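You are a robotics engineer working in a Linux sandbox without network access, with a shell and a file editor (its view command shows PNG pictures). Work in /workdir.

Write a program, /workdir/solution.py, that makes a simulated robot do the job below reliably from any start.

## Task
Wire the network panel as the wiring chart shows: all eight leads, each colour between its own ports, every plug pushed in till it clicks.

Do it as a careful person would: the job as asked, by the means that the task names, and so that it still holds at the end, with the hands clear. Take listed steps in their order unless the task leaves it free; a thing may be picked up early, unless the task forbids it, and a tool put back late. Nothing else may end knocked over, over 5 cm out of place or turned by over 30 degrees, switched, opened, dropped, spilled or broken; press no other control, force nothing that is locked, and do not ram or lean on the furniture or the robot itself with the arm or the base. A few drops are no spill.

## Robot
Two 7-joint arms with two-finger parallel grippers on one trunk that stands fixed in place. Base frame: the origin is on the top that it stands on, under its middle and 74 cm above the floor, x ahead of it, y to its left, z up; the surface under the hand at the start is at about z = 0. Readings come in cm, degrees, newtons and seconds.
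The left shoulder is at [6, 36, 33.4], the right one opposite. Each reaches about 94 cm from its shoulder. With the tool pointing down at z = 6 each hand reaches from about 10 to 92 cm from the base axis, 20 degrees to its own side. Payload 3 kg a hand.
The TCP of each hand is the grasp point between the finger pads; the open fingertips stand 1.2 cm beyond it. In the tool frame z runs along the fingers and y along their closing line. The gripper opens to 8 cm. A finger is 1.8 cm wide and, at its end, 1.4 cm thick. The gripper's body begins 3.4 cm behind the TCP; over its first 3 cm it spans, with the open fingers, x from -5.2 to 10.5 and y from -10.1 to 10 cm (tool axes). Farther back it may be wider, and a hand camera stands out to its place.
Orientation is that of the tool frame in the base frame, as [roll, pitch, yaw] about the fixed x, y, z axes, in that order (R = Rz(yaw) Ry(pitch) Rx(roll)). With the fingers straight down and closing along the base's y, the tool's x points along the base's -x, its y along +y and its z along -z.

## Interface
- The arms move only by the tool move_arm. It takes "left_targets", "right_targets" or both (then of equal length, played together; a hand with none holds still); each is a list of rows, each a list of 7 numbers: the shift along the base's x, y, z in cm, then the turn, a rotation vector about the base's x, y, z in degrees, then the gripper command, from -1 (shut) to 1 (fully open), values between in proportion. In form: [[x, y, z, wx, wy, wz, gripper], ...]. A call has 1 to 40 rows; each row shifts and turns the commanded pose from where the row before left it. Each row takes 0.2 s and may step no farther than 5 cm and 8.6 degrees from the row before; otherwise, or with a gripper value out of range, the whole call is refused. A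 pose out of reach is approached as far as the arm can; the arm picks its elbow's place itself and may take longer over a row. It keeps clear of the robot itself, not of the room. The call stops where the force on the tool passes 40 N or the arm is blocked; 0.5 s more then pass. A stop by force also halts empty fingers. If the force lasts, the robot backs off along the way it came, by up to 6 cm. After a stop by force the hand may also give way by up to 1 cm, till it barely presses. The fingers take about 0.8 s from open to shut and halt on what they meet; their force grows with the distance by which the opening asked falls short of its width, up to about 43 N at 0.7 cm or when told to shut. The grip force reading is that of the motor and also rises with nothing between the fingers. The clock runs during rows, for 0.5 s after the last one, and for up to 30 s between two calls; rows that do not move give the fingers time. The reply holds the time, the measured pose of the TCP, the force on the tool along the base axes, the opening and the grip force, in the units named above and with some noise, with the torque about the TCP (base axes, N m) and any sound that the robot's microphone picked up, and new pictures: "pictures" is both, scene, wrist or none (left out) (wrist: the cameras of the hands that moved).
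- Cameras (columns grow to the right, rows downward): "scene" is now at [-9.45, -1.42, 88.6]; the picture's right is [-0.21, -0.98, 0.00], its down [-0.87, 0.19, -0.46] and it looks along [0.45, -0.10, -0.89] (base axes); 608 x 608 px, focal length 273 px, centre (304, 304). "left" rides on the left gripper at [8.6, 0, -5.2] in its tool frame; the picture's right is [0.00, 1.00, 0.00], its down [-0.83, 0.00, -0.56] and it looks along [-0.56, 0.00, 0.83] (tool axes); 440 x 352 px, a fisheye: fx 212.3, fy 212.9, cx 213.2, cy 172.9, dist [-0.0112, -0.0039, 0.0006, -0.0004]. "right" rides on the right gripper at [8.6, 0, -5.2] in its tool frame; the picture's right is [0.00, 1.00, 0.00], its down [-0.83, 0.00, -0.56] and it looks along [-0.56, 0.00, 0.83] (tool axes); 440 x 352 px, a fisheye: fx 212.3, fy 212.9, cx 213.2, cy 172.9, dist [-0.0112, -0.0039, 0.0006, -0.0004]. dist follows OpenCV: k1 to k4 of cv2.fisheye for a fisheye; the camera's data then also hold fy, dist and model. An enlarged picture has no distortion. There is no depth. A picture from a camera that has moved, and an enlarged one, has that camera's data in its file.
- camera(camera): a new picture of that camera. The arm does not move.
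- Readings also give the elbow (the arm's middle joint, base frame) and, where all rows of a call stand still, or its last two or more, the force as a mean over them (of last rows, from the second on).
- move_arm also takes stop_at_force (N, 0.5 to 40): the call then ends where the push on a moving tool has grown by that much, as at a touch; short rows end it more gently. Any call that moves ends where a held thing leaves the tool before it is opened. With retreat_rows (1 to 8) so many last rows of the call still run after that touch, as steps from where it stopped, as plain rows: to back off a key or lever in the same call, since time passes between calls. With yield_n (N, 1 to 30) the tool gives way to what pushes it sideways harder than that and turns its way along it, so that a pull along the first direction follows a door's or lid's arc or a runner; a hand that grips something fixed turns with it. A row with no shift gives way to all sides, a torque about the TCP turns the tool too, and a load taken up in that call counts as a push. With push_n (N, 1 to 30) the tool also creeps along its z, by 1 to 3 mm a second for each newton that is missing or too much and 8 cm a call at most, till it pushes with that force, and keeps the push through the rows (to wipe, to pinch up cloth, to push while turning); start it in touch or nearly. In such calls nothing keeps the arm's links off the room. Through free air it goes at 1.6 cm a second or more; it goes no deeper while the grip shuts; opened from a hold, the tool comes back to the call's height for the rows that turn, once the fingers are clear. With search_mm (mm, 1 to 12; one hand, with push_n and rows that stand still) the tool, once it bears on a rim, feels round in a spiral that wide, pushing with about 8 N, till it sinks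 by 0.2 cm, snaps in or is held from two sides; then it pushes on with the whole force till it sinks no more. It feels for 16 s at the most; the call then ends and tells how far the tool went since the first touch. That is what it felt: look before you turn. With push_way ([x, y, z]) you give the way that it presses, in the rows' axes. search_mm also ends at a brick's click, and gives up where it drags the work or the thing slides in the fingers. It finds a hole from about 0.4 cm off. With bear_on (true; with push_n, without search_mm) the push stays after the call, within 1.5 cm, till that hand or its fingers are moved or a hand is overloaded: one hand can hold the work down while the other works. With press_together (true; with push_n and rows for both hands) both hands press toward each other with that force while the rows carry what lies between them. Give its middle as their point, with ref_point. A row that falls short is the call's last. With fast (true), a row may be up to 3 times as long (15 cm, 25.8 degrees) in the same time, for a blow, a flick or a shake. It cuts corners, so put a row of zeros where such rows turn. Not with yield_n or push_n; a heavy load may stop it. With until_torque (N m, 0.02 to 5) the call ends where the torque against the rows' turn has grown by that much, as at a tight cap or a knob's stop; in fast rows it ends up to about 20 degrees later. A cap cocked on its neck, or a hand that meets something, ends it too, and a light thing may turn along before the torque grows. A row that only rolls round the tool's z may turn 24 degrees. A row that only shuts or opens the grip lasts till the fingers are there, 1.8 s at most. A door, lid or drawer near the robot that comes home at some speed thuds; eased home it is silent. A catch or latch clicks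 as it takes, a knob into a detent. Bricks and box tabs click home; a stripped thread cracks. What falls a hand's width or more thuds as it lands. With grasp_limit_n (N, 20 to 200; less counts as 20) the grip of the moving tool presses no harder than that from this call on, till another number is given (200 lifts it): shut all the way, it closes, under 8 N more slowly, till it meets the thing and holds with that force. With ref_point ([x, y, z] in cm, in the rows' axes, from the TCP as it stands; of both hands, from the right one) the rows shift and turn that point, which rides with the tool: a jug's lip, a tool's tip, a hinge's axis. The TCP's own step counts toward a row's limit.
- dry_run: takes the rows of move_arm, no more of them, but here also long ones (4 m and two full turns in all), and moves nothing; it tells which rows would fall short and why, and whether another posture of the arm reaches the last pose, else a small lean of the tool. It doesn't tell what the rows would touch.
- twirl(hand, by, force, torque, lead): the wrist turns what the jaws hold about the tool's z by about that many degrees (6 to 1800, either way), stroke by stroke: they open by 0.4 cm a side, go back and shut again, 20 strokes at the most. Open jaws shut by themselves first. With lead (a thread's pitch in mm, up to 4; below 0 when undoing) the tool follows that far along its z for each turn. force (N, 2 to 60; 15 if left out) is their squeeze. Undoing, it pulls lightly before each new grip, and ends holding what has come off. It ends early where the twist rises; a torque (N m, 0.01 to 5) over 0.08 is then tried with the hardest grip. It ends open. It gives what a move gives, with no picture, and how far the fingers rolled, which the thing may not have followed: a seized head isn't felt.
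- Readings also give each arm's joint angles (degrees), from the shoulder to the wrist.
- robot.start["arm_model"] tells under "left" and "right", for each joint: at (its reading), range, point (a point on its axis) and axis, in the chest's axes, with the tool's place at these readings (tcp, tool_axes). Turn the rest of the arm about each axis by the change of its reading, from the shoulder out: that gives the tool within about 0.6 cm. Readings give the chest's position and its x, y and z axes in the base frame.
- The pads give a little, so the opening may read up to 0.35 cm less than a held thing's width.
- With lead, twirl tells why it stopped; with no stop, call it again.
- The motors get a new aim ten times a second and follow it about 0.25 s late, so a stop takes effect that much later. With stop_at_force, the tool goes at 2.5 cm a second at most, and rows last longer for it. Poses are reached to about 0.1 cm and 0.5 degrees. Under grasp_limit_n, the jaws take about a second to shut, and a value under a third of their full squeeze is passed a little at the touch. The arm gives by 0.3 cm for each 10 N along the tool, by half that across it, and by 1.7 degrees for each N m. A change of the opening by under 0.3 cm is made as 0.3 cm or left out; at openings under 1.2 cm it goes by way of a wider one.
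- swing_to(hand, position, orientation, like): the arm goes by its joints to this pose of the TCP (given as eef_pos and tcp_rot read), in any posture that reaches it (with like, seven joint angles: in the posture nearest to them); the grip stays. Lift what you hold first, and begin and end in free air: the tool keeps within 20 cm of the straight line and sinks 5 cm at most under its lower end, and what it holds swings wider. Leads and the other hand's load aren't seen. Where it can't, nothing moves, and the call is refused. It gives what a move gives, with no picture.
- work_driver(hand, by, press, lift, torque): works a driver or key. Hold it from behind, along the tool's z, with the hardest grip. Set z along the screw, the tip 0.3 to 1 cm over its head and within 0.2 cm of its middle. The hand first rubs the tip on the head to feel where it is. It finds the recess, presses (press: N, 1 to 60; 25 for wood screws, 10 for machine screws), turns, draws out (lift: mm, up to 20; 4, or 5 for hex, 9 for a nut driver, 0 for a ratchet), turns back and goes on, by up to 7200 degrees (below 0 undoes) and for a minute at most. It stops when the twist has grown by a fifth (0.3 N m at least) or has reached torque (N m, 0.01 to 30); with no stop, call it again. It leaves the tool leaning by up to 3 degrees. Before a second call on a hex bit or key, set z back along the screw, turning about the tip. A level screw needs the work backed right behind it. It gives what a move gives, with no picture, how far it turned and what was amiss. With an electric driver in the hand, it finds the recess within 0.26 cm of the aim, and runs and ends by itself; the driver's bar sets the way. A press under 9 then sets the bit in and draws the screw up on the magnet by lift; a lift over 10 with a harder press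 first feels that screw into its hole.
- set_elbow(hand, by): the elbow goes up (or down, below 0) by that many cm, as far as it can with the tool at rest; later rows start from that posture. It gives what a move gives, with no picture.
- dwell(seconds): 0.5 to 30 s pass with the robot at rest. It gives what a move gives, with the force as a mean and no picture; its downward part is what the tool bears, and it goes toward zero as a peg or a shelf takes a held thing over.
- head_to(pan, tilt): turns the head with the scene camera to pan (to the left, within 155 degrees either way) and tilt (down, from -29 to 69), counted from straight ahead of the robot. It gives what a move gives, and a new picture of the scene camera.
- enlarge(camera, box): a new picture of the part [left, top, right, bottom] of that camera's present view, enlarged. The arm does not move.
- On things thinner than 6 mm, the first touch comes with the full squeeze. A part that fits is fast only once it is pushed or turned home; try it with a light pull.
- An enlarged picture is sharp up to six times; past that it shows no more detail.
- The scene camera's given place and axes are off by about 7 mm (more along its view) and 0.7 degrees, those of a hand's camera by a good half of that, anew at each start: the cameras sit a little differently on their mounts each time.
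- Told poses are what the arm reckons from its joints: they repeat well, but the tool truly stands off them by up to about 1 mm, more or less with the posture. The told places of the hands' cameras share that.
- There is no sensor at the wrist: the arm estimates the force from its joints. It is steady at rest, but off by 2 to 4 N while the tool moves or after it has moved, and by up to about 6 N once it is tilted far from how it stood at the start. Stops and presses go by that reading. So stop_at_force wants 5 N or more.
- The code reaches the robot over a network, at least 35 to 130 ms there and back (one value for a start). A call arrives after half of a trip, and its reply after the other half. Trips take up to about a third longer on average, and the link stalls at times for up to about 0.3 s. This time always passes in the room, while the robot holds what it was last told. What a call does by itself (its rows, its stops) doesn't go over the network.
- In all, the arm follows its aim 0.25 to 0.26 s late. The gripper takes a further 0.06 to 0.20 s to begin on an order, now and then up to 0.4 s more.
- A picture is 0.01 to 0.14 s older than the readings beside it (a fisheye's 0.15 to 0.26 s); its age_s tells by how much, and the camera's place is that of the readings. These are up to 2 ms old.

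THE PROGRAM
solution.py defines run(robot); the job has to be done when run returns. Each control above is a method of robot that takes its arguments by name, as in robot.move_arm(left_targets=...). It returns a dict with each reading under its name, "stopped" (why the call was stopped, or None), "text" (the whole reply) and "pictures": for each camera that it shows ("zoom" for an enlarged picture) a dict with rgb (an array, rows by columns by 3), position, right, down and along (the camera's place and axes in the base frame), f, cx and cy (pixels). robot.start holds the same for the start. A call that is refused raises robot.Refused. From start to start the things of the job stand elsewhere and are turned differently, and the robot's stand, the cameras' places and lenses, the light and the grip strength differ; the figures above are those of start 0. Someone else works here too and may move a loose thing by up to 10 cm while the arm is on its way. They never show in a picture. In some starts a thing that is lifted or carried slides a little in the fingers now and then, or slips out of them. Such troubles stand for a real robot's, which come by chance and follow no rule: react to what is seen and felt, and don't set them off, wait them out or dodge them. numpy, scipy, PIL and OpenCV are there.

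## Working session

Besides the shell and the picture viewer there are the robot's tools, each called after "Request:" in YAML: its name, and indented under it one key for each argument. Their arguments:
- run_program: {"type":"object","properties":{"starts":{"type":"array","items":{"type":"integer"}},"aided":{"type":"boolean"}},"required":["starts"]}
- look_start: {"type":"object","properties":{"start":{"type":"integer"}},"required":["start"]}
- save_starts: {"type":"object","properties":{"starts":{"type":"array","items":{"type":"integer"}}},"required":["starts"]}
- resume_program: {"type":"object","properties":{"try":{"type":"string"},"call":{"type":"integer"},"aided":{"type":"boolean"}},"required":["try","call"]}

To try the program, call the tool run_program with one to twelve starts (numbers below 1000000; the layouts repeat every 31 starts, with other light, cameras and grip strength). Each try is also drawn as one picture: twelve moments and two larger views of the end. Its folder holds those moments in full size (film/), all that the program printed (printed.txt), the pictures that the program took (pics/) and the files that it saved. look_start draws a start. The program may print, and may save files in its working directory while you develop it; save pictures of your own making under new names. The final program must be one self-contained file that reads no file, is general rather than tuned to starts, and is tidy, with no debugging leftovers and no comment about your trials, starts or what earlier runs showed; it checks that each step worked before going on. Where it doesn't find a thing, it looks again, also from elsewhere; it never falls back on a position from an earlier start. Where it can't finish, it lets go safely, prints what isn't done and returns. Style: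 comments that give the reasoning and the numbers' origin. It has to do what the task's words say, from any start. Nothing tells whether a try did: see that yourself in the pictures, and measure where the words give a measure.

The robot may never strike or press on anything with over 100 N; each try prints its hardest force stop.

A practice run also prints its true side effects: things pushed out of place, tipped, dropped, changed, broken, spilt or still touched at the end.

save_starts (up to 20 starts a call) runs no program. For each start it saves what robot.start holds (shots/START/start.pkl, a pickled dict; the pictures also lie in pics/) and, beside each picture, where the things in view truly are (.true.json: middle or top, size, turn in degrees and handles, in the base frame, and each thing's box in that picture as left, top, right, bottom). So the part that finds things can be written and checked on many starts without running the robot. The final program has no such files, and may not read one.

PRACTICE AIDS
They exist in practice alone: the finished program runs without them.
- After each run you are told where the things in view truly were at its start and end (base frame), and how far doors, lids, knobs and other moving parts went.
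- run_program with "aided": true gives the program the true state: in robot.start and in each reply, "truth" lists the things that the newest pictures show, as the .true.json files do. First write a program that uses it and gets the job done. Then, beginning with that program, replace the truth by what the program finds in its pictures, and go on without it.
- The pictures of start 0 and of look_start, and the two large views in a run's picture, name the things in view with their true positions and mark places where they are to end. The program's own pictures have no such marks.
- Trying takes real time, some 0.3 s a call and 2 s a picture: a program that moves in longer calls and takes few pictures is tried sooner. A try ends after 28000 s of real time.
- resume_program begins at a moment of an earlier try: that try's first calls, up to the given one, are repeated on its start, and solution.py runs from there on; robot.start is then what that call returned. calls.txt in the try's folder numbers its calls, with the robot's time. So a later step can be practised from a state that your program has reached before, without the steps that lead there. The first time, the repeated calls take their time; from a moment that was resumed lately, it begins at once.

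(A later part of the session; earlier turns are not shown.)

```bash
cd /workdir && cat src/e_job.py
```

```text
# ---------------------------------------------------------------- the hand's shape, and how it holds a plug

# Points on the hand behind its fingers, in the tool frame: the body's edges, the camera, the block opposite, the wrist.
HAND_POINTS = np.array(
    [(sign * x, y, z) for x, z in ((1.3, -3.4), (2, -4.5), (2.9, -10.5)) for sign in (1, -1) for y in range(-10, 11)]
    + [(x, y, z) for x, z in ((9.15, -4.85), (7.3, -6.1), (10.8, -6.8), (-5.2, -4.4)) for y in (-1.2, 0, 1.2)]
    + [about_z(a) @ [5, 0, z] for z in (-12, -19, -26) for a in range(0, 360, 45)])
# What a held plug's cord has to pass, as boxes (middle, half sizes): that block, the palm, the body.
HAND_BOXES = np.array([[(-3.6, 0, -6.3), (1.6, 1.6, 1.9)], [(0, 0, -4), (1.4, 10, 0.6)], [(0, 0, -8), (2.3, 10, 3.5)]])
# The hand as balls (middle, radius), to keep it off the other one: body, wrist, block and camera, fingers.
HAND_BALLS = np.array([(0, y, -7, 3.6) for y in np.arange(-7.5, 8, 2.5)] + [(0, 0, z, 4.6) for z in range(-12, -28, -3)]
                      + [(x, 0, -6.5, 2) for x in (-3.5, 5, 9)] + [(0, y, -1, 2) for y in (-3, 0, 3)])

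# A plug's frame in the tool frame. At 33 degrees to the fingers the cord misses the palm and the
# camera stays 1 cm above the panel; 2.05 cm behind the front face the fingertips stay 0.5 cm above it.
GRIP_ANGLE = 33
GRIP = Pose(np.zeros(3), turn([0, GRIP_ANGLE, 0])) @ Pose([-0.25, 0, 2.05], np.eye(3))


def backed(pose, distance):
    return pose.shifted(-distance * pose.R[:, 2])


def raised(pose, height):
    return pose.shifted(max(height - pose.p[2], 0) * UP)


def leaning(pose, lean):
    return Pose(pose.p, tool_frame(heading_of(camera_side(pose)), lean))


def halfway(hand, a, b):
    """A pose between two others that leads the wrist round the way its last joint allows."""
    middle = (a.p + b.p) / 2
    return Pose(middle, tool_frame(bearing(hand, middle) + SIDE[hand] * (wrist_turn(hand, a) + wrist_turn(hand, b)) / 2))


def elbow_room(hand, tool):
    """How far the wrist stands out from the shoulder, seen from above. Under 29 cm the elbow cannot fold enough."""
    return np.linalg.norm((backed(tool, 20.7).p - SHOULDER[hand])[:2])


def with_elbow_room(hand, tool):
    """The pose itself or, close to the shoulder, one with the wrist pitched away from there."""
    poses = [Pose(tool.p + [pitch / 12, 0, 0], turn([0, pitch, 0]) @ tool.R) for pitch in range(0, 41, 10)]
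    return next((pose for pose in poses if elbow_room(hand, pose) > 34), poses[-1])


def gap_between(tool, other):
    a, b = (pose.outward(HAND_BALLS[:, :3]) for pose in (tool, other))
    return (np.linalg.norm(a[:, None] - b, axis=2) - HAND_BALLS[:, 3] - HAND_BALLS[:, 3, None]).min()


def gripped_width(kind):
    return PLUGS[kind][0][1] - 0.08  # the pads give a little


def is_cord(width):
    return 0.15 < width < 0.65


def crowding(tool, cord):
    """How far the hand would push a cord aside to have 0.2 cm of room."""
    beyond = abs(tool.inward(cord)[:, None] - HAND_BOXES[:, 0]) - HAND_BOXES[:, 1]
    gaps = np.linalg.norm(np.maximum(beyond, 0), axis=2) + np.minimum(beyond.max(2), 0)
    return max(CORD / 2 + 0.2 - gaps.min(), 0)


class Hold:
    """What a hand holds: a plug of some kind, or with none just any part of the lead."""

    def __init__(self, kind, width, grip=None, level=GRIP_ANGLE - 90, fit_to_plug=False):
        self.kind, self.width, self.fit_to_plug = kind, width, fit_to_plug
        self.grip = grip  # the plug's frame in the tool frame; None for one that was picked off the table
        self.level = level  # the hand's lean at which the plug lies level


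def closing_lines(hand, kind, plug):
    """The lines along which the fingers can close on a hanging plug, each with the kind of hold that results."""
    lines = [unit(np.cross(plug.R[:, 2], about_z(SIDE[hand] * heading)[:, 0])) for heading in (90, 108, 126)]
    if kind == "power":
        return [(kind, line) for line in lines]
    axes = {"usb": plug.R[:, 1]} if kind == "usb" else {"lan": plug.R[:, 1], "lan across": plug.R[:, 0]}
    return [(held, axis if axis @ lines[1] > 0 else -axis) for held, axis in axes.items()]


def plan_grips(hand, kind, seen, cord, holder):
    """Ways to grip a hanging plug, best first: how awkward each is (under 1: not at all), the hand's path and its hold.

    The block behind the fingers would push the cord, and with it the plug, ahead of it. Rolled by some 16
    degrees and coming in to one side, it passes beside the cord; the pads then right the plug.
    A hold at another angle or across is no use for plugging in, but lets the lead hang anew."""
    z, plans = seen.R[:, 2], []
    pivot = Pose([0, 0, -1.75], np.eye(3))  # the pads' middle; the plug gives way to them by a millimetre or two
    for (held, y), flatter in itertools.product(closing_lines(hand, kind, seen), (0, 15, 30)):
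        plug, outward = Pose(seen.p, np.column_stack([np.cross(y, z), y, z])), unit(np.cross(UP, y))
        hold = Hold(held, gripped_width(held), Pose(np.zeros(3), turn([0, flatter, 0])) @ GRIP,
                    GRIP_ANGLE + flatter - 90, fit_to_plug=held == kind and not flatter)
        rolled = []
        for roll in range(-20, 21, 4) if hold.fit_to_plug else (-16, 0, 16):
            tool = plug @ pivot.nudged([-0.1, 0, 0.15, roll, 0, 0]) @ pivot.inverse() @ hold.grip.inverse()
            # Turned, leaning or rolled much farther than this, the arm meets the other one, the chart or the table.
            excess = [abs(wrap(SIDE[hand] * heading_of(outward) - 108)) - 32,
                      abs(np.degrees(np.arcsin(-tool.R[:, 2] @ outward)) - 42) - 22,
                      abs(np.degrees(np.arcsin(tool.R[2, 1]))) - 25, 8 * (4 - gap_between(tool, holder))]
            cost = (np.maximum(excess, 0) ** 2).sum() / 12 ** 2 + (roll / 28) ** 2 + 0.5 * crowding(tool, cord) ** 2
            cost += 0.25 * abs(outward[0]) + 4 * (not hold.fit_to_plug) + flatter / 30
            for entry in (-2.2, 0, 2.2):
                aside = tool.shifted(entry * y)
                ahead = max(crowding(aside.shifted(short * outward), cord) for short in (0, 1.5, 3))
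                rolled.append((cost + 2 * ahead + 0.02 * abs(entry), [aside.shifted(6 * outward), aside, tool], hold))
        plans.append(min(rolled, key=lambda plan: plan[0]))
    return sorted(plans, key=lambda plan: plan[0])


# ---------------------------------------------------------------- the job

# The chart, in the order of work. At a front port the hand's camera comes down on
# the rear port behind it, so each front port is filled before the one behind.
CHART = [("white", "THERMOSTAT USB", "ROUTER USB"), ("green", "ROUTER LAN 2", "LOCK HUB LAN"),
         ("yellow", "MODEM LAN", "ROUTER WAN"), ("blue", "ROUTER LAN 1", "DOORBELL LAN"),
         ("black", "SUPPLY B", "ROUTER POWER"), ("black", "SUPPLY C", "LOCK HUB POWER"),
         ("black", "SUPPLY A", "MODEM POWER"), ("black", "SUPPLY D", "DOORBELL POWER")]

PARK = {h: Pose([46, 52 * SIDE[h], 32], tool_frame(90 * SIDE[h])) for h in HANDS}  # out of the scene camera's way
TRAVEL = CHART_HEIGHT + 3.5  # above this height the fingers clear the chart
OVER_CORDS = 10  # a tip that high over the panel clears the arches of the leads that are plugged in
CARRY = 42  # and so does a lead that hangs from this height
# The height at which a plug hangs for each hand to take it. The stage lies
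# close before the left shoulder: that arm has room well below it or well above it.
HANG = {"left": 6, "right": 16}
# From where each hand looks at that plug: its swing round the stage and its lean.
STATIONS = {"left": ((10, 20), (-40, 20), (-30, 42)), "right": ((-40, 22), (40, 22), (25, 42))}
MOST_TROUBLES, MOST_ROUNDS = 10, 3  # for each lead
MOST_SECONDS = 5000  # six times what the job takes


class Trouble(Exception):
    """A step did not work; what to do next follows from what the hands still hold."""


class Wiring:
    """Wires one lead after the other.

    A plug lying on the table can only be gripped from above, which is of no use for plugging
    it in. So one hand lifts the lead, the other takes the plug that then hangs down, and the
    first lets go and takes its own plug as that hangs in turn. Each then plugs in its end."""

    def __init__(self, robot):
        self.rig = Rig(robot)
        self.random = np.random.default_rng(0)  # so that no try merely repeats one that failed
        self.panel = {}  # the panel's frame as each hand measures it
        self.holds, self.seated, self.pops = {}, set(), 0
        self.reach_on = dict.fromkeys(HANDS, 0.0)  # how much farther than seen each hand has to go for a hanging plug

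    def go(self, paths, step=4.5, gently=False):
        if not self.rig.move(paths, step, gently):
            raise Trouble(self.rig.reply["stopped"] or "a hand fell short of its aim")

    def park(self, hands):
        """Backs empty hands off whatever they were at and takes them out of the way."""
        rig, paths = self.rig, {}
        for hand in hands:
            if not rig.is_at(hand, PARK[hand]):
                clear = backed(rig.pose(hand), 9 if rig.pose(hand).p[2] < TRAVEL else 0)
                if min(gap_between(pose, rig.pose(OTHER[hand])) for pose in (clear, raised(clear, TRAVEL))) < 0.5:
                    clear = rig.pose(hand).shifted([0, 14 * SIDE[hand], 1.5])  # out from under the other hand
                above = raised(clear, TRAVEL)
                paths[hand] = [clear, above, halfway(hand, above, PARK[hand]), PARK[hand]]
        if paths and not rig.move(paths):
            for hand in paths:  # a swing has to begin in free air
                rig.move({hand: [raised(rig.pose(hand), TRAVEL)]})
        for hand in hands:
            if rig.is_contorted(hand) or not rig.is_at(hand, PARK[hand]):
                rig.swing(hand, PARK[hand])

    # ------------------------------------------------------------ getting to know the place

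    def survey(self):
        """Finds panel and chart, and calibrates the three cameras on the panel's ports."""
        rig = self.rig
        self.park(HANDS)
        for _ in range(3):
            rough = find_panel(rig.look("scene", [35, 0, 0], 55))
            if rough is None:
                continue
            close = self.look_at_panel(rough)
            _, seen, agreeing = adjust([close], rough)
            if agreeing >= 8 and all(self.calibrate(hand, seen) for hand in HANDS):
                break
        else:
            raise Trouble("the panel was not found")
        panel = self.panel["left"]
        rig.gains["scene"] = rig.gains["scene"] * colour_gains([close], seen)
        error = close.told.inverse() @ panel @ seen.inverse() @ close.camera
        rig.camera_error["scene"] = np.append(error.p, turn_between(np.eye(3), error.R))
        self.table, self.bare = panel.p[2] - TOP, (self.look_at_panel(panel), panel)
        self.panel_offsets = {hand: panel.inverse() @ self.panel[hand] for hand in HANDS}
        self.chart = self.look_for_chart()
        if self.chart is None:
            raise Trouble("the chart was not found")

    def calibrate(self, hand, rough):
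        rig, s, views = self.rig, SIDE[hand], []
        # Headings and leans far apart tell the camera's error from the panel's place.
        for heading, lean, u, v, distance in [(150, -15, 8, 0, 25), (90, -5, 6, 8, 22), (0, 15, 6, 9, 21),
                                              (0, -22, 6, 0, 26), (0, 15, 6, -9, 21)]:
            point = rough.outward([u, s * v, 0])
            rig.move({hand: [rig.aimed_at(hand, point, distance, rough.R @ tool_frame(s * heading, lean))]})
            views.append(rig.look(hand, point, 13))
        self.park([hand])
        error, panel, agreeing = adjust(views, rough)
        if agreeing < 25:  # the five views show about 55
            return False
        rig.camera_error[hand], self.panel[hand] = error, panel
        rig.gains[hand] = rig.gains[hand] * colour_gains(views, panel)
        return True

    def look_at_panel(self, panel):
        return self.rig.look("scene", panel.outward([5, 0, 0]), 25)

    def look_for_chart(self):
        return find_chart(self.rig.look("scene", self.panel["left"].outward([22, 0, -TOP]), 38), self.panel["left"])

    def follow_panel(self):
        """Keeps track of the panel, which lies loose; returns the view that shows it, or None."""
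        view = self.look_at_panel(self.panel["left"])
        now = refind_panel(view, self.panel["left"], *self.bare)
        rough = None if now else find_panel(self.rig.look("scene", [35, 0, 0], 55))
        if rough:
            rough.p[2] = self.table + TOP
            view = self.look_at_panel(rough)
            now = refind_panel(view, rough, *self.bare)
        if now:
            self.panel = {hand: now @ self.panel_offsets[hand] for hand in HANDS}
            return view
        return None

    def inspect(self):
        """Checks that no plug has been pulled out again, which the microphone hears as a pop."""
        self.park(HANDS)
        view, popped = self.follow_panel(), self.rig.heard("pop") > self.pops
        self.chart, self.pops = self.look_for_chart() or self.chart, self.rig.heard("pop")
        for name in sorted(self.seated) if view else ():
            if emptiness(view, self.panel["left"], *self.bare, name) > (0.55 if popped else 0.85):
                print(f"the plug has come out of {name}")
                self.seated.remove(name)

    def ground(self, points, margin):
        """The height of the table, panel, plugged-in plugs, chart or wall under these points, or within `margin` of them."""
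        u, v, _ = np.moveaxis(self.panel["left"].inward(points), -1, 0)
        height = np.where((abs(u - 4.5) < 10 + margin) & (abs(v) < 19 + margin), TOP, 0)
        for name in self.seated:
            near = np.hypot(u - PORTS[name][0], v - PORTS[name][1]) < 0.75 + margin
            height = np.where(near, TOP + BODY_LENGTH + BOOT_LENGTH, height)
        behind, across, _ = np.moveaxis(self.chart.inward(points), -1, 0)
        sheet = np.minimum((behind + margin) * np.tan(np.radians(CHART_SLOPE)), CHART_HEIGHT)
        height = np.maximum(height, np.where(abs(across) < CHART_HALF_WIDTH + margin, sheet, 0))
        # The table reaches 70 cm ahead and 21 cm beyond the chart's foot at least; then a wall may rise.
        return np.where(points[..., 0] + margin > max(70, self.chart.p[0] + 21), 100, height)

    def is_clear(self, tool, margin):
        points = tool.outward(HAND_POINTS)
        return (points[:, 2] > self.ground(points, margin) + 0.3).all()

    # ------------------------------------------------------------ picking a lead off the table

    def spots(self, view, kind, middle, half, per_cm):
        """Plugs of the lead's colour (with no kind: stretches of its cord) on the free table around a point."""
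        frame = Pose([*middle[:2], self.table + (0.6 if kind else 0.25)], np.eye(3))
        grid = level_grid(frame, (-half - 3, half + 3), (-half - 3, half + 3), per_cm)
< truncated lines 274-487 >
...cord = self.see_hanging(hand)
        for _ in range(2):
            before, twist = twist, self.best_twist(hand, plug, cord, twist)
            if twist == before:
                break
            self.go({holder: self.twisting(holder, before, twist)}, step=2, gently=True)
            plug, cord = self.see_hanging(hand)
        rise, path, hold = self.choose_grip(hand, plug, cord)
        if rise > 0.3:
            self.go({holder: [rig.aim[holder].shifted(rise * UP)] * 8}, step=1, gently=True)
        self.go({hand: path[:1]})
        self.go({hand: path[1:] + path[-1:]}, step=1.7)
        hold.width = rig.grip(hand, 0)
        if abs(hold.width - gripped_width(hold.kind)) > 0.12:
            rig.grip(hand, 8)
            self.go({hand: path[1::-1]}, step=3)
            raise Trouble(f"the fingers closed to {hold.width} cm")
        self.holds[hand] = hold
        self.go(self.pairing(hand, path[-1], rig.aim[holder]))
        if not hold.fit_to_plug:
            raise Trouble("the plug could only be gripped askew")
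        try:
            self.check_grip(hand, 0.68)
        finally:
            short_by = hold.grip.inward([0, 0, 0])[0] - GRIP.inward([0, 0, 0])[0]
            self.reach_on[hand] = np.clip(self.reach_on[hand] + 0.35 * short_by, -0.15, 0.45)

    def pairing(self, hand, taking, holding):
        """The paths that bring both hands side by side, from where one has just taken the hanging plug."""
        holder = OTHER[hand]
        low = self.staged(hand, 6, min(taking.p[2] + 6, 24), 30)
        return {hand: [taking.shifted(2 * UP), low, self.staged(hand, 7, 26, 20)],
                holder: [holding.shifted([0, SIDE[holder], -2])] * 2 + [self.staged(holder, 7, 26, 20)]}

    def choose_grip(self, hand, plug, cord):
        """The best grip that the arms can make: how far the lead has to be raised for it, the hand's path and its hold."""
        holder = self.rig.aim[OTHER[hand]]
        for awkward, path, hold in plan_grips(hand, self.seats[hand][0], plug, cord, holder):
            on = (path[-1] @ hold.grip).R[:, 0] * -self.reach_on[hand]
            least = max(HANG[hand] - 3 - path[-1].outward(HAND_POINTS)[:, 2].min(), 0)  # the hand reaches far below a tilted plug
            for rise in least + np.arange(5) if awkward < 14 else ():
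                poses, up = [pose.shifted(on + rise * UP) for pose in path], holder.shifted(rise * UP)
                if all(self.is_clear(pose, 0.5) for pose in poses):
                    after = self.pairing(hand, poses[-1], up)
                    if self.rig.reaches({hand: poses + after[hand], OTHER[hand]: [up] * len(poses) + after[OTHER[hand]]}):
                        return rise, poses, hold
                    break
        raise Trouble("the plug hangs so that it cannot be gripped")

    def check_grip(self, hand, least):
        """Measures how the plug sits in the fingers, where it may have slid; returns how well it was seen."""
        hold, tool = self.holds[hand], self.rig.pose(hand)
        view = self.rig.look(hand, (tool @ GRIP).outward([0, 0, -1.1]), 3.4)
        plug, quality = fit_held(Sight(view, self.colour, hold.kind), tool @ GRIP)  # about 0.8; under 0.65 where the plug has swivelled
        hold.grip = tool.inverse() @ plug
        off_axis, _, behind = hold.grip.inward([0, 0, 0])
        # The fingertips, 1.5 cm below the TCP, must stay over the panel till the plug is home.
        # Held by its very end or edge, a plug swivels in the fingers under the push.
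        if quality < least or not 1.6 < -behind < 2.85 or not -0.4 < off_axis < (0.75 if hold.kind == "power" else 0.95):
            hold.fit_to_plug = False
            raise Trouble("the plug sits badly in the fingers")
        return quality

    def hand_over(self, hand):
        """Leaves the lead to the other hand, letting go where the plug has hardly any way to fall."""
        rig, holder = self.rig, OTHER[hand]
        rig.move({hand: [raised(rig.pose(hand), 24), self.staged(hand, 7, 26, 20), self.staged(hand, 4, HANG[hand] + 4, 40)],
                  holder: [raised(rig.pose(holder), 24), self.staged(holder, 7, 26, 20), self.dangling(holder)]})
        del self.holds[hand]  # also where an arm got stuck: only an empty one can be swung out of that
        rig.grip(hand, 8)
        self.go({hand: [self.staged(hand, 13, HANG[hand] + 8, 35)]})

    # ------------------------------------------------------------ plugging in

    def choose_seat(self, hand, port):
        """How the hand is to hold its plug, and its heading at the port. Close to the chart it turns outward."""
        kind, s = PORTS[port][2], SIDE[hand]
        ways = {"usb": [(kind, 0)], "lan": [(kind, 0), ("lan across", 90 * s)], "power": [(kind, 0), (kind, 55 * s)]}
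        ways, frame = ways[kind][:2 if PORTS[port][0] else 1], port_frame(self.panel[hand], port)
        return next((way for way in ways if self.is_clear(frame @ Pose(np.zeros(3), tool_frame(way[1])) @ GRIP.inverse(), 1.0)), ways[-1])

    def seat(self, hand):
        """The frame of the hand's plug when it is home."""
        return port_frame(self.panel[hand], self.ports[hand]) @ Pose(np.zeros(3), tool_frame(self.seats[hand][1]))

    def over_port(self, hand, height, tilt=0):
        """The hand's pose that has its plug's tip that high over the port, tilted about the tip."""
        hold = self.holds[hand]
        tip = Pose([0, 0, PLUGS[hold.kind][1][2]], np.eye(3))
        return self.seat(hand).nudged([0, 0, -height, 0, tilt, 0]) @ tip.inverse() @ hold.grip.inverse()

    def depth(self, hand):
        return self.over_port(hand, 0).p[2] - self.rig.pose(hand).p[2]

    def waiting(self, hand):
        """Where a hand waits with its end of the lead, 15 cm from the other's port. The cord's 26 cm let it stay over the arches."""
        panel = self.panel[hand]
        point = self.seat(OTHER[hand]).p + panel.R @ [0, 15 * SIDE[hand], OVER_CORDS + 3]
        return with_elbow_room(hand, Pose(point, panel.R @ tool_frame(90 * SIDE[hand], 20)))

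    def carry_to_port(self, hand):
        hover, wait = self.over_port(hand, 4), self.waiting(OTHER[hand])
        high = with_elbow_room(hand, Pose(hover.p + 13 * UP, tool_frame(90 * SIDE[hand], 20)))
        self.go({hand: [high, self.over_port(hand, OVER_CORDS + 1), hover],
                 OTHER[hand]: [wait.shifted(7 * UP), wait.shifted(2 * UP), wait]})

    def aim_at_port(self, hand):
        """Corrects the panel's frame by where the hand's camera sees the port: a pull on a lead can shift the panel."""
        panel, port = self.panel[hand], self.seat(hand).p
        view = self.rig.look(hand, port, 3.5)
        pixel = find_port(view, panel, self.ports[hand], 1.0)
        if pixel is not None:
            ray = view.ray(pixel)
            self.panel[hand] = panel.shifted(view.camera.p + ray * (port[2] - view.camera.p[2]) / ray[2] - port)
        elif self.follow_panel() and np.linalg.norm(self.seat(hand).p - port) > 0.5:
            raise Trouble("the panel has moved")

    def plug_in(self, hand):
        rig, length = self.rig, PLUGS[self.holds[hand].kind][1][2]
        quality, depths = 0, {}
        # A plug jams when it leans by over 2 degrees, and its lean in the fingers is what the camera sees least
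        # well. The closer the tilt that is tried comes to the right one, the deeper the plug gets.
        for _ in range(6):
            deepest = max(depths, key=depths.get, default=0)
            tilt = min((t for t in range(-9, 10, 3) if t not in depths), key=lambda t: (abs(t - deepest), abs(t)))
            quality = self.check_grip(hand, max(quality - 0.12, 0.66))
            self.aim_at_port(hand)
            self.go({hand: [self.over_port(hand, 1.2, tilt), self.over_port(hand, 0.25, tilt)]}, step=1.5)
            snaps = rig.heard("snap")
            rig.press(hand, -UP, 20, 8, yield_n=3)  # yielding, the tip follows the port's chamfer
            if rig.heard("snap") == snaps and self.depth(hand) < 0.4:
                rig.press(hand, -UP, 20, 4, search_mm=4)
            if rig.heard("snap") == snaps and self.depth(hand) > 0.2:
                rig.press(hand, -UP, 28, 8, yield_n=3)
            depths[tilt] = self.depth(hand)
            if rig.heard("snap") > snaps and depths[tilt] > length - 0.5:
                self.seated.add(self.ports[hand])
                return self.let_go(hand)
            self.go({hand: [rig.pose(hand).shifted(2 * UP), self.over_port(hand, 4)]}, step=1.2)
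        self.holds[hand].fit_to_plug = False
        raise Trouble(f"the plug did not click into {self.ports[hand]}")

    def let_go(self, hand):
        self.rig.grip(hand, self.holds.pop(hand).width + 0.7)  # the next plug may stand 3.4 cm away
        self.park([hand])

    def unplug(self, hand):
        """Takes the plugged-in end out again, so that the lead can hang and its other end be gripped anew."""
        rig, other, kind = self.rig, OTHER[hand], self.seats[hand][0]
        tool = self.seat(hand) @ GRIP.inverse()
        self.park([h for h in HANDS if h not in self.holds])
        rig.opening[hand] = gripped_width(kind) + 0.9
        above = raised(backed(tool, 9), TRAVEL)
        path = [PARK[hand], halfway(hand, PARK[hand], above), above, backed(tool, 9), backed(tool, 3)]
        escort = {other: [raised(rig.pose(other), TOP + OVER_CORDS + 3), self.waiting(other)]} if other in self.holds else {}
        self.go({hand: path, **escort})
        self.go({hand: [tool]}, step=1)
        width = rig.grip(hand, 0)
        self.seated.discard(self.ports[hand])
        if abs(width - gripped_width(kind)) > 0.2:
            raise Trouble(f"there is no plug in {self.ports[hand]}")
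        self.holds[hand], self.pops = Hold(kind, width, GRIP, fit_to_plug=True), self.pops + 1
        self.go({hand: [tool.shifted(3 * UP)]}, step=0.7)

    # ------------------------------------------------------------ one lead, and all

    def next_step(self):
        to_plug = [hand for hand in HANDS if self.ports[hand] not in self.seated]
        unfit = [hand for hand, hold in self.holds.items() if not hold.fit_to_plug]
        if len(to_plug) == 1:
            hand = to_plug[0]
            if hand in self.holds and hand not in unfit:
                high = self.over_port(hand, OVER_CORDS)
                self.go({hand: [raised(self.rig.pose(hand), high.p[2]), high, self.over_port(hand, 4)]}, step=3)
                self.plug_in(hand)
            else:
                self.unplug(OTHER[hand])
        elif len(self.holds) == 2 and unfit:
            self.hand_over(min(unfit, key=lambda h: self.holds[h].kind is not None))
        elif len(self.holds) == 2:
            # Front ports come first, and of two in a row the outer: there the arm has least room to wait.
            hand = min(HANDS, key=lambda h: (PORTS[self.ports[h]][0], -abs(PORTS[self.ports[h]][1])))
            self.carry_to_port(hand)
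            self.plug_in(hand)
        elif self.holds:
            (holder, hold), = self.holds.items()
            if hold.kind:
                self.take_hanging(OTHER[holder])
            else:
                self.lay_out(holder)
        else:
            self.pick()

    def recover(self, trouble):
        """After trouble: notes what has slipped out of the fingers, and clears away the hands that hold nothing."""
        rig = self.rig
        print(f"{self.colour} lead: {trouble}")
        rig.call("dwell", seconds=0.8)  # for the fingers to shut
        for hand, hold in list(self.holds.items()):
            if is_cord(rig.width(hand)):
                self.holds[hand] = Hold(None, rig.width(hand), level=0)
            elif abs(rig.width(hand) - hold.width) > 0.35:
                del self.holds[hand]
        empty = [hand for hand in HANDS if hand not in self.holds]
        for hand in empty:
            if rig.opening[hand] == 0:
                rig.grip(hand, rig.width(hand) + 1.3)
        self.park(empty)
        self.follow_panel()
        self.set_stage(jitter=1)

    def put_down(self):
        """Empties the hands without letting the lead fall."""
        if self.seated.intersection(self.ports.values()):
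            for hand in list(self.holds):
                self.let_go(hand)
        if len(self.holds) == 2:
            self.hand_over(min(HANDS, key=lambda h: self.holds[h].fit_to_plug))
        for hand in list(self.holds):
            self.park([OTHER[hand]])
            self.lay_out(hand)

    def give_up(self):
        """Empties the hands in any case: if the lead cannot be laid out, it is lowered where it is."""
        try:
            self.put_down()
        except Trouble as trouble:
            self.recover(trouble)
        if self.holds:
            poses = {hand: self.rig.pose(hand) for hand in self.holds}
            drop = min(pose.p[2] - 5 - self.ground(pose.p, 10) for pose in poses.values())
            self.rig.move({hand: [pose.shifted(-max(drop, 0) * UP)] for hand, pose in poses.items()}, stop_at_force=10)
        for hand in list(self.holds):
            self.let_go(hand)

    def has_time(self):
        return self.rig.reply["clock"] < MOST_SECONDS

    def wire(self, colour, *ports):
        """Plugs in both ends of a lead, or gives up; the hands end empty."""
        self.colour, self.failed = colour, []
        # Each hand takes the port on its side, unless that lies too close to its shoulder.
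        for order in (-1, 1):
            self.ports = dict(zip(HANDS, sorted(ports, key=lambda name: order * PORTS[name][1])))
            self.seats = {hand: self.choose_seat(hand, self.ports[hand]) for hand in HANDS}
            if all(elbow_room(hand, self.seat(hand) @ GRIP.inverse()) > 30.5 for hand in HANDS if not self.seats[hand][1]):
                break
        self.set_stage(jitter=0)
        troubles = in_a_row = 0
        while not self.seated.issuperset(ports) and troubles < MOST_TROUBLES and self.has_time():
            try:
                if self.holds and in_a_row >= 3:  # better begun afresh
                    self.put_down()
                else:
                    self.next_step()
                in_a_row = 0
            except Trouble as trouble:
                troubles, in_a_row = troubles + 1, in_a_row + 1
                self.recover(trouble)
        self.give_up()

    def wire_all(self):
        rounds = dict.fromkeys(CHART, 0)
        while self.has_time():
            to_do = [lead for lead in CHART if not self.seated.issuperset(lead[1:]) and rounds[lead] < MOST_ROUNDS]
            if not to_do:
                break
            rounds[to_do[0]] += 1
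            self.wire(*to_do[0])
            self.inspect()


def run(robot):
    job = Wiring(robot)
    try:
        job.survey()
        job.wire_all()
    except Trouble as trouble:
        print(trouble)
    missing = [name for name in PORTS if name not in job.seated]
    print("not plugged in: " + ", ".join(missing) if missing else "all eight leads are plugged in")
```

```bash
cd /workdir && sed -n 270,490p src/e_job.py
```

```text
    def spots(self, view, kind, middle, half, per_cm):
        """Plugs of the lead's colour (with no kind: stretches of its cord) on the free table around a point."""
        frame = Pose([*middle[:2], self.table + (0.6 if kind else 0.25)], np.eye(3))
        grid = level_grid(frame, (-half - 3, half + 3), (-half - 3, half + 3), per_cm)
        # A place counts where neither it nor the line of sight to it meets the panel or the chart.
        toward = (view.camera.p - grid) / (view.camera.p[2] - grid[..., 2:])
        free = np.all([self.ground(grid + height * toward, 0.5) <= height for height in (0, 2.5, 6, 12, 24)], axis=0)
        inner = (abs(grid - frame.p).max(2) < half) & (abs(grid[..., 1] - self.bare[1].p[1]) < 58)  # the table is 130 wide
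        return lying_spots(view, self.colour, kind, grid, free & inner & view.holds(view.project(grid), 25))

    def from_above(self, spot, kind, lean, skew):
        """The hand's pose that grips at a spot. Beside a plug the fingertips stay over any cord that lies there."""
        a = np.radians(abs(lean))
        gap = 0.45 if kind and not lean else 0.2
        height = self.table + gap + 1.2 * np.cos(a) + 0.9 * np.sin(a)
        return Pose([*spot.p[:2], height], tool_frame(heading_of(spot.R[:, 0]) + skew, lean))

    def approach(self, hand, tool):
        above = raised(leaning(tool, 0), TRAVEL)
        return [halfway(hand, self.rig.aim[hand], above), above, raised(tool, 10)]

    def way_to(self, spot, kind, skews):
        """A hand that can grip at this spot, with its lean and its skew to the lead; or None.

        Upright, a hand reaches neither near its shoulder nor near the chart. Skewed, it keeps
        off the headings that its last joint can't take, and the pads then turn the plug."""
        if any(np.linalg.norm(spot.p[:2] - place) < 1.5 for place in self.failed):
            return None
        hands = sorted(HANDS, key=lambda h: -SIDE[h] * (spot.p[1] - self.panel[h].p[1]))
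        for hand, skew, lean in itertools.product(hands, skews, (0, -25, 25)):
            tool = self.from_above(spot, kind, lean, skew)
            if (-15 < wrist_turn(hand, tool) < 285 and elbow_room(hand, tool) > 32 and self.is_clear(tool, 1.0)
                    and self.rig.reaches({hand: self.approach(hand, tool) + [tool]})):
                return hand, lean, skew
        return None

    def grip_lying(self, spot, kind, hand, lean, skew):
        """Looks again from close by, where a lead that was moved meanwhile is missed, and grips."""
        rig = self.rig
        self.failed.append(spot.p[:2])  # until it has worked
        rig.opening[hand] = (gripped_width(kind) + 1.2 if kind else 1.8) + 0.04 * abs(skew)
        self.go({hand: self.approach(hand, self.from_above(spot, kind, lean, skew))})
        view, period = rig.look(hand, spot.p, 7), 360 if kind else 180

        def turned(other):
            return wrap(heading_of(other.R[:, 0]) - heading_of(spot.R[:, 0]), period)
        found = [(score - 0.05 * np.linalg.norm(other.p - spot.p), other)
                 for score, _, other in self.spots(view, kind, spot.p, 3.5, 10) if score > 0.5 and abs(turned(other)) < 50]
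        if not found:
            raise Trouble("it does not lie where it seemed to")
        closer = max(found, key=lambda f: f[0])[1]
        tool = self.from_above(Pose(closer.p, about_z(turned(closer)) @ spot.R), kind, lean, skew)
        if not self.is_clear(tool, 0.5):
            raise Trouble("there is no room to grip it")
        self.go({hand: [raised(tool, 9), raised(tool, 4.2)]})
        rig.move({hand: [tool]}, step=1.5, stop_at_force=10)
        if rig.pose(hand).p[2] > tool.p[2] + 1.3:  # any less, and the lead may lie as high, on another
            raise Trouble("the fingers came down on something")
        width = rig.grip(hand, 0)
        held = kind and min((k for k in PLUGS if k.startswith(kind)), key=lambda k: abs(gripped_width(k) - width))
        if kind and abs(gripped_width(held) - width) > 0.2:
            held = None  # a plug that is wedged askew can still be laid down anew
        if not is_cord(width) and not 0.9 < width < 2.1:  # anything between is two cords
            raise Trouble(f"the fingers closed to {width} cm")
        self.holds[hand] = Hold(held, width, level=lean)
        self.failed.clear()

    def pick(self):
        """Grips a plug of the lead or, where none can be gripped, its cord."""
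        rig, kind, panel = self.rig, KIND[self.colour], self.panel["left"]
        self.park(HANDS)
        middles = [np.array([40, panel.p[1] + 35 * side, 0]) for side in (1, -1)]
        views = [(rig.look("scene", middle, 29), middle) for middle in middles]
        plugs = [found for view, middle in views for found in self.spots(view, kind, middle, 30, 6)]
        least = max([0.5] + [0.7 * score for score, _, _ in plugs])

        def plug_merit(found):
            # By preference a plug with room beside it; the far one, from which the lead peels
            # off toward the robot; and one on the left, which clears the ground under the stage.
            score, crowded, spot = found
            return score - 0.6 * crowded + 0.008 * spot.p[0] + 0.003 * spot.p[1]
        plugs = [spot for score, _, spot in sorted(plugs, key=plug_merit, reverse=True) if score >= least]
        for skews, spot in itertools.product([(0,), (15, -15, 30, -30)], plugs):
            way = self.way_to(spot, kind, skews)
            if way:
                return self.grip_lying(spot, kind, *way)

        def cord_merit(found):  # a clear stretch close to a plug is surest to belong to the loose lead
            score, crowded, spot = found
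            return score - crowded - 0.03 * min([15] + [abs(np.linalg.norm(spot.p - plug.p) - 7) for plug in plugs])
        cords = [found for view, middle in views for found in self.spots(view, None, middle, 30, 6)]
        for _, _, spot in sorted(cords, key=cord_merit, reverse=True)[:12]:
            for either_way in (spot, spot.nudged([0, 0, 0, 0, 0, 180])):
                way = self.way_to(either_way, None, (0,))
                if way:
                    return self.grip_lying(either_way, None, *way)
        self.failed.clear()
        raise Trouble("no part of the lead lies where it can be gripped")

    def lift(self, hand):
        """Lifts the lead till it hangs free."""
        rig, hold = self.rig, self.holds[hand]
        now = rig.pose(hand)
        top = raised(leaning(now, 12 if hold.grip or now.p[2] > 8 else 0), CARRY)
        paths = [[raised(now, 8), raised(now, 20), top]]
        if hold.grip is None and now.p[2] < 8:
            # With the plug's tip turned up, a lead that lies across this one slides off it.
            # Drawn back as it rises, it peels off the table instead of dragging over the others.
            tipped = leaning(now, max(hold.level - 35, -35))
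            paths = [[raised(now, 5), raised(pose, 13).shifted(2 * back), raised(pose, 30).shifted(6 * back), top.shifted(8 * back)]
                     for back in (-camera_side(now) * (hold.kind is not None), 0) for pose in (tipped, now)] + paths
        path = next((path for path in paths if rig.reaches({hand: path})), paths[-1])
        if not rig.move({hand: path}, gently=True) and rig.reply["stopped"]:
            raise Trouble(rig.reply["stopped"])
        if rig.is_contorted(hand) or not rig.is_at(hand, path[-1]):
            upright = Pose(top.p, tool_frame(90 * SIDE[hand], 12))
            rig.swing(hand, upright if 34 < elbow_room(hand, upright) < 68 else raised(PARK[hand], CARRY))

    def lay_out(self, hand):
        """Lays the held lead down beside the panel, drawn out to its length: a slack cord would stay standing in an arch."""
        rig, s, level = self.rig, SIDE[hand], max(self.holds[hand].level, -40)
        start = np.array([40, self.panel[hand].p[1] + 27 * s, self.table])
        for heading in s * np.linspace(self.random.uniform(42, 58), 75, 4):  # outward as far as the chart demands
            path = [Pose(start + about_z(heading) @ [on, 0, height], tool_frame(heading, share * level))
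                    for on, height, share in ((0, 36, 0), (0, 31, 0), (14, 21, 0.5), (23, 8, 1), (27, 3.2, 1))]
            if all(self.is_clear(pose, 2) for pose in path):
                break
        self.lift(hand)
        self.go({hand: [halfway(hand, rig.aim[hand], raised(path[0], CARRY))] + path[:2]}, gently=True)
        self.go({hand: path[2:]}, step=2.5)
        del self.holds[hand]
        rig.grip(hand, 3)

    # ------------------------------------------------------------ changing hands

    def set_stage(self, jitter):
        """Leads change hands left of the panel, where one that falls lands on the table; the right arm reaches y = 31."""
        corner = self.chart.outward([0, CHART_HALF_WIDTH, 0])
        self.stage = np.array([min(45, corner[0] + 1), min(self.panel["left"].p[1] + 35, 31), self.table])
        self.stage += jitter * self.random.uniform([-3, -2, 0], [0.5, 1, 2.5])

    def staged(self, hand, outward, height, lean, swing=0):
        """A pose at the stage, that far out on the hand's own side, with its camera facing outward."""
        heading = 90 * SIDE[hand] + swing
        return Pose(self.stage + about_z(heading) @ [outward, 0, height], tool_frame(heading, lean))

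    def dangling(self, hand, twist=0):
        """The pose from which the lead's free plug hangs over the stage, twisted by that much.

        The cord arches out of the held plug and hangs 5 to 7 cm beside it. Half of the twist comes from swinging
        round the stage and half from spinning the held plug, which keeps the hand out of the other's way."""
        hold = self.holds[hand]
        outward, drop, lean = (5.2, 20.8, 49 + hold.level) if hold.grip else (6.5, 24, max(15 + hold.level, 0))
        held_axis = turn([0, 90 + hold.level, 0])[:, 2]
        return self.staged(hand, outward, HANG[OTHER[hand]] + drop, lean, twist / 2).nudged([0, 0, 0, *held_axis * twist / 2])

    def twisting(self, hand, before, after):
        return [self.dangling(hand, twist) for twist in np.linspace(before, after, 2 + abs(after - before) // 30)]

    def dangle(self, holder, twist):
        """Lets the lead hang over the stage, and brings the other hand near."""
        rig, hand = self.rig, OTHER[holder]
        paths = {holder: self.twisting(holder, 0, twist)}
        rig.opening[hand] = 8
        if np.linalg.norm((rig.pose(hand).p - self.stage)[:2]) > 16:
            ready = self.staged(hand, 17, 30, 15)
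            paths[hand] = [halfway(hand, rig.aim[hand], ready), ready]
            if not rig.is_at(holder, paths[holder][0], 15, 80) or rig.is_contorted(holder):
                self.lift(holder)
                high = leaning(paths[holder][0], 12).shifted((17 - HANG[hand]) * UP)
                paths[holder][:0] = [halfway(holder, rig.aim[holder], high), high]
        self.go(paths, gently=True)

    def see_hanging(self, hand):
        """The frame of the plug that hangs over the stage, and the course of its cord."""
        rig, kind = self.rig, KIND[self.colour]
        middle, last = self.stage + (HANG[hand] + 3) * UP, None
        for again in range(3):
            rig.call("dwell", seconds=2)  # the views agree only once the plug has stopped swinging
            sights = []
            for swing, lean in STATIONS[hand]:
                R = tool_frame(90 * SIDE[hand] + swing + again * self.random.uniform(-3, 3), lean)
                station = rig.aimed_at(hand, self.stage + (HANG[hand] + 5) * UP, 24, R)  # any closer, the hand meets the cord
                rig.move({hand: [station]})
                sights.append(Sight(rig.look(hand, middle + 2 * UP, 10), self.colour, kind))
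            located, score = locate_plug(sights, middle, (7, 7, 6))
            fits = [fit_plug(sights, located.nudged([0, 0, 0, 0, 0, twist]))
                    for twist in ((0,) if kind == "power" else range(0, 180, 30))]
            plug, body, _, moved = max(fits, key=lambda fit: fit[1] + fit[2])
            # A plug at rest fits to 0.55 or more. Against a poor background it fits less, but then in the same place twice.
            steady = last is not None and np.linalg.norm(plug.p - last.p) < 0.25
            if score > 0.35 and (body > 0.5 and moved < 0.1 or body > 0.3 and steady):
                return plug, trace_cord(sights, plug)
            middle, last = (located.p + 2 * UP if score > 0.35 else middle + 4 * UP), plug
        raise Trouble("no plug was seen hanging still")

    def best_twist(self, hand, plug, cord, twist):
        """The twist of the lead at which its plug is best to be gripped; a change has to be worth another look."""
        share = 0.4 if self.holds[OTHER[hand]].grip else 0.7  # the cord's arch takes up the rest

        def cost(other):
            turned = Pose(cord[-1], about_z(share * (other - twist))) @ Pose(-cord[-1], np.eye(3))
            holder = self.dangling(OTHER[hand], other)
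            awkward = plan_grips(hand, self.seats[hand][0], turned @ plug, turned.outward(cord), holder)[0][0]
            return awkward + 0.6 * (other != twist) + abs(other - twist) / 200 + abs(other) / 300
        if cost(twist) < 1:
            return twist
        for other in sorted({twist, *range(-100, 101, 20)}, key=cost):
            if other == twist or self.rig.reaches({OTHER[hand]: self.twisting(OTHER[hand], twist, other)}):
                return other

    def take_hanging(self, hand):
        """Lets the other hand dangle the lead over the stage, and grips the plug that hangs down."""
        rig, holder, kind = self.rig, OTHER[hand], self.seats[hand][0]
        # The two plugs of a lead at rest face the same way.
        twist = 90 * SIDE[holder] * ((self.holds[holder].kind == "lan across") != (kind == "lan across"))
        self.dangle(holder, twist)
        plug, cord = self.see_hanging(hand)
        for _ in range(2):
            before, twist = twist, self.best_twist(hand, plug, cord, twist)
            if twist == before:
```

```bash
cd /workdir && cat src/a_base.py
```

```text
"""Wire the network panel."""
import itertools

import cv2
import numpy as np
from scipy.optimize import least_squares
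from scipy.spatial.transform import Rotation

HANDS = ("left", "right")
SIDE = {"left": 1, "right": -1}
OTHER = {"left": "right", "right": "left"}
SHOULDER = {"left": np.array([6, 36, 33.4]), "right": np.array([6, -36, 33.4])}
UP = np.array([0.0, 0.0, 1.0])

# The panel, in its own frame: origin at the router's POWER port, u toward the
# rear, v to the left. All lengths in this file are in cm.
TOP = 3.4  # height of the devices' tops, which the ports are flush with
PORTS = {
    "MODEM LAN": (11.2, 16.5, "lan"), "MODEM POWER": (11.2, 12.7, "power"),
    "SUPPLY A": (11.2, 5.4, "power"), "SUPPLY B": (11.2, 1.8, "power"),
    "SUPPLY C": (11.2, -1.8, "power"), "SUPPLY D": (11.2, -5.4, "power"),
    "DOORBELL POWER": (11.2, -12.7, "power"), "DOORBELL LAN": (11.2, -16.5, "lan"),
    "THERMOSTAT USB": (0, 14.8, "usb"), "ROUTER USB": (0, 6.8, "usb"),
    "ROUTER WAN": (0, 3.4, "lan"), "ROUTER POWER": (0, 0, "power"),
    "ROUTER LAN 1": (0, -3.4, "lan"), "ROUTER LAN 2": (0, -6.8, "lan"),
    "LOCK HUB POWER": (0, -12.9, "power"), "LOCK HUB LAN": (0, -16.7, "lan"),
}
# The devices' tops: u from, u to, v from, v to, brightness (1 is white).
DEVICES = [(6.0, 14.1, 10.3, 18.9, 0.15), (6.0, 14.1, -7.9, 7.9, 0.5), (6.0, 14.1, -18.9, -10.3, 1.0),
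           (-5.0, 3.0, 10.7, 18.9, 1.0), (-5.0, 3.0, -8.9, 8.9, 0.15), (-5.0, 3.0, -18.9, -10.7, 0.25)]


# ---------------------------------------------------------------- geometry

def turn(vector):
    """The rotation matrix of a rotation vector in degrees."""
    return cv2.Rodrigues(np.radians(np.asarray(vector, float)))[0]


def turn_between(a, b):
    """The rotation vector in degrees, about the base's axes, that takes frame a to frame b."""
    return np.degrees(Rotation.from_matrix(b @ a.T).as_rotvec())


def about_z(degrees):
    return turn([0, 0, degrees])


def unit(v):
    return v / np.linalg.norm(v)


def wrap(degrees, period=360):
    return (degrees + period / 2) % period - period / 2


def heading_of(v):
    return np.degrees(np.arctan2(v[1], v[0]))


def tool_frame(heading, lean=0.0):
    """Fingers down, the camera on the side of `heading`, the wrist leaning that way by `lean`."""
    return about_z(heading) @ turn([0, lean, 0]) @ np.diag([1.0, -1.0, -1.0])


def camera_side(pose):
    """The level direction in which a hand's camera stands out."""
    return unit(np.cross(UP, pose.R[:, 1]))


def bearing(hand, point):
    """The heading from a hand's shoulder to a point."""
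    return heading_of(point - SHOULDER[hand])


def wrist_turn(hand, pose):
    """How far a hand's camera is turned outward from its arm; the last joint allows -29 to 299 degrees."""
    return wrap(SIDE[hand] * (heading_of(camera_side(pose)) - bearing(hand, pose.p)) - 135) + 135


class Pose:
    """A rigid frame: origin p, axes in the columns of R."""

    def __init__(self, p, R):
        self.p, self.R = np.array(p, float), np.array(R, float)

    def __matmul__(self, other):
        return Pose(self.p + self.R @ other.p, self.R @ other.R)

    def inverse(self):
        return Pose(-self.R.T @ self.p, self.R.T)

    def outward(self, points):
        return np.asarray(points, float) @ self.R.T + self.p

    def inward(self, points):
        return (np.asarray(points, float) - self.p) @ self.R

    def shifted(self, by):
        return Pose(self.p + by, self.R)

    def nudged(self, x):
        """Shifted by x[:3] and turned by x[3:] (degrees), both in its own axes."""
        return self @ Pose(x[:3], turn(x[3:6]))


class View:
    """An undistorted picture and the camera that took it."""

    def __init__(self, picture, gains=1.0):
        self.rgb = np.uint8(np.minimum(picture["rgb"] * gains + 0.5, 255))
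        self.f, self.centre = picture["f"], np.array([picture["cx"], picture["cy"]], float)
        self.camera = self.told = camera_of(picture)

    def project(self, points):
        q = self.camera.inward(points)
        return self.centre + self.f * q[..., :2] / np.maximum(q[..., 2:], 1e-3)

    def ray(self, pixel):
        return unit(self.camera.R @ np.append((pixel - self.centre) / self.f, 1.0))

    def holds(self, pixels, margin=0):
        return ((pixels >= margin) & (pixels <= np.array(self.rgb.shape[1::-1]) - 1 - margin)).all(-1)

    def sample(self, image, points):
        uv = self.project(points).astype(np.float32)
        return cv2.remap(image, uv[..., 0], uv[..., 1], cv2.INTER_LINEAR, borderMode=cv2.BORDER_CONSTANT)


def camera_of(picture):
    axes = np.column_stack([picture["right"], picture["down"], picture["along"]])
    return Pose(picture["position"], Rotation.from_matrix(axes).as_matrix())


def level_grid(frame, u_range, v_range, per_cm):
    """Points on a frame's u-v plane, laid out as the pixels of a picture (rows: u, columns: v)."""
    u, v = (np.arange(round(a * per_cm), round(b * per_cm) + 1) / per_cm for a, b in (u_range, v_range))
    u, v = np.meshgrid(u, v, indexing="ij")
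    return frame.outward(np.dstack([u, v, 0 * u]))


# ---------------------------------------------------------------- the robot

def eased(rows):
    """The rows with each shift spread over a second: a hanging lead's period, so that it is not set swinging."""
    out = np.pad(np.array(rows), ((2, 2), (0, 0)))
    out[:, :3] = np.column_stack([np.convolve(shifts, np.ones(5) / 5) for shifts in np.array(rows).T[:3]])
    out[:, 6] = rows[0][6]
    return out.tolist()


class Rig:
    """The robot, with absolute poses and calibrated hand cameras."""

    def __init__(self, robot):
        self.robot, self.reply = robot, robot.start
        pictures = robot.start["pictures"]
        self.lens = {name: pictures[name] for name in HANDS + ("scene",)}
        self.mount = {h: self.pose(h).inverse() @ camera_of(pictures[h]) for h in HANDS}
        self.camera_error = {name: np.zeros(6) for name in self.lens}
        self.gains = {name: np.ones(3) for name in self.lens}  # of red, green and blue, to undo the colour cast
        self.opening = {h: 8 for h in HANDS}  # as last commanded
        self.aim = {h: self.pose(h) for h in HANDS}  # likewise: rows count from there, not from the reading
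        self.sounds = []

    def pose(self, hand):
        angles = self.reply[hand + "_tcp_rot"]
        return Pose(self.reply[hand + "_eef_pos"], Rotation.from_euler("xyz", angles, degrees=True).as_matrix())

    def width(self, hand):
        return self.reply[hand + "_opening"]

    def call(self, control, **arguments):
        reply = getattr(self.robot, control)(**arguments)
        self.reply = {**self.reply, **reply}
        self.sounds += [line for line in reply["text"].splitlines() if line.startswith("heard")]
        return reply

    def rows(self, paths, step=4.5, turn_step=8.0):
        """Rows of move_arm that lead the hands through their lists of poses, in step with each other."""
        rows = {h: [] for h in paths}
        at = dict(self.aim)
        for k in range(max(map(len, paths.values()))):
            goals = [path[min(k, len(path) - 1)] for path in paths.values()]
            legs = {h: np.append(g.p - at[h].p, turn_between(at[h].R, g.R)) for h, g in zip(paths, goals)}
            count = 1 + int(max(max(np.linalg.norm(d[:3]) / step, np.linalg.norm(d[3:]) / turn_step)
                                for d in legs.values()))
            for h, goal in zip(paths, goals):
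                rows[h] += [[*map(float, legs[h] / count), self.opening[h] / 4 - 1]] * count
                at[h] = goal
        return rows

    def still(self, hand, count):
        return [[0.0] * 6 + [self.opening[hand] / 4 - 1]] * count

    def move(self, paths, step=4.5, gently=False, **options):
        """Plays the paths; tells whether the hands arrived."""
        rows = {h: (eased(r) if gently else r) + self.still(h, 1) for h, r in self.rows(paths, step).items()}
        for first in range(0, len(next(iter(rows.values()))), 40):
            reply = self.call("move_arm", **{h + "_targets": r[first:first + 40] for h, r in rows.items()}, **options)
            if reply["stopped"] or "out of reach" in reply["text"]:
                self.aim.update({h: self.pose(h) for h in paths})
                return False
        for hand, (*_, goal) in paths.items():
            # A press or a stop leaves the commanded pose up to 1 cm off the measured one, which shows
            # in the next move's miss. A small miss is mostly friction, and is only partly believed.
            now, share = self.pose(hand), 0.3 if self.is_at(hand, goal, 0.25, 1.2) else 1
            self.aim[hand] = Pose(goal.p + share * (now.p - goal.p), turn(share * turn_between(goal.R, now.R)) @ goal.R)
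        return all(self.is_at(h, path[-1], 1.6, 6) for h, path in paths.items())

    def is_at(self, hand, goal, cm=1.2, degrees=4):
        now = self.pose(hand)
        return np.linalg.norm(now.p - goal.p) < cm and np.linalg.norm(turn_between(now.R, goal.R)) < degrees

    def reaches(self, paths):
        rows = self.rows(paths, step=400, turn_step=179)
        return "short" not in self.call("dry_run", **{h + "_targets": r for h, r in rows.items()})["text"]

    def is_contorted(self, hand):
        """The arm picks its own posture, and with use winds up its shoulder or flips its wrist."""
        _, _, shoulder, _, forearm, wrist, _ = self.reply[hand + "_joint angles"]
        return abs(shoulder) > 50 or abs(forearm) > 90 or wrist < 10

    def swing(self, hand, pose):
        """Goes by the joints to a pose, in the plain posture: the elbow up, between shoulder and hand."""
        like = [-SIDE[hand] * bearing(hand, pose.p), 0, 0, 120, 0, 60, np.clip(wrist_turn(hand, pose) - 180, -205, 115)]
        angles = Rotation.from_matrix(pose.R).as_euler("xyz", degrees=True)
        try:
            self.call("swing_to", hand=hand, position=pose.p.tolist(), orientation=angles.tolist(), like=[*map(float, like)])
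        except self.robot.Refused:
            return
        self.aim[hand] = self.pose(hand)

    def grip(self, hand, opening):
        self.opening[hand] = min(opening, 8)
        self.call("move_arm", **{hand + "_targets": self.still(hand, 3)})
        return self.width(hand)

    def press(self, hand, way, force, rows, **options):
        self.call("move_arm", **{hand + "_targets": self.still(hand, rows)},
                  push_n=force, push_way=[float(c) for c in way], **options)
        self.aim[hand] = self.pose(hand)

    def look(self, name, point, radius):
        """An enlarged picture of the ball of that radius around a point."""
        lens = self.lens[name]
        camera = camera_of(lens) if name == "scene" else self.pose(name) @ self.mount[name]
        q = camera.nudged(self.camera_error[name]).inward(point)
        if name == "scene":
            offset, half = q[:2] / q[2], radius / q[2]
        else:  # a fisheye's picture is proportional to the angle off its axis
            off_axis = max(np.hypot(q[0], q[1]), 1e-6)
            offset = q[:2] / off_axis * np.arctan2(off_axis, q[2])
            half = np.arctan(radius / np.linalg.norm(q))
        size = np.array(lens["rgb"].shape[1::-1])
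        half = min(half * lens["f"], size.min() / 2)
        middle = np.clip([lens["cx"], lens["cy"]] + offset * lens["f"], half, size - half)
        box = [int(round(c)) for c in (*(middle - half), *(middle + half))]
        view = View(self.call("enlarge", camera=name, box=box)["pictures"]["zoom"], self.gains[name])
        view.camera = view.told.nudged(self.camera_error[name])
        return view

    def heard(self, sound):
        """How often the microphone has picked up that sound."""
        return sum(line.count(sound) for line in self.sounds)

    def aimed_at(self, hand, point, distance, R):
        """The hand's pose, turned as R, that has the point on its camera's axis."""
        return Pose(point - R @ self.mount[hand].outward([0, 0, distance]), R)
```

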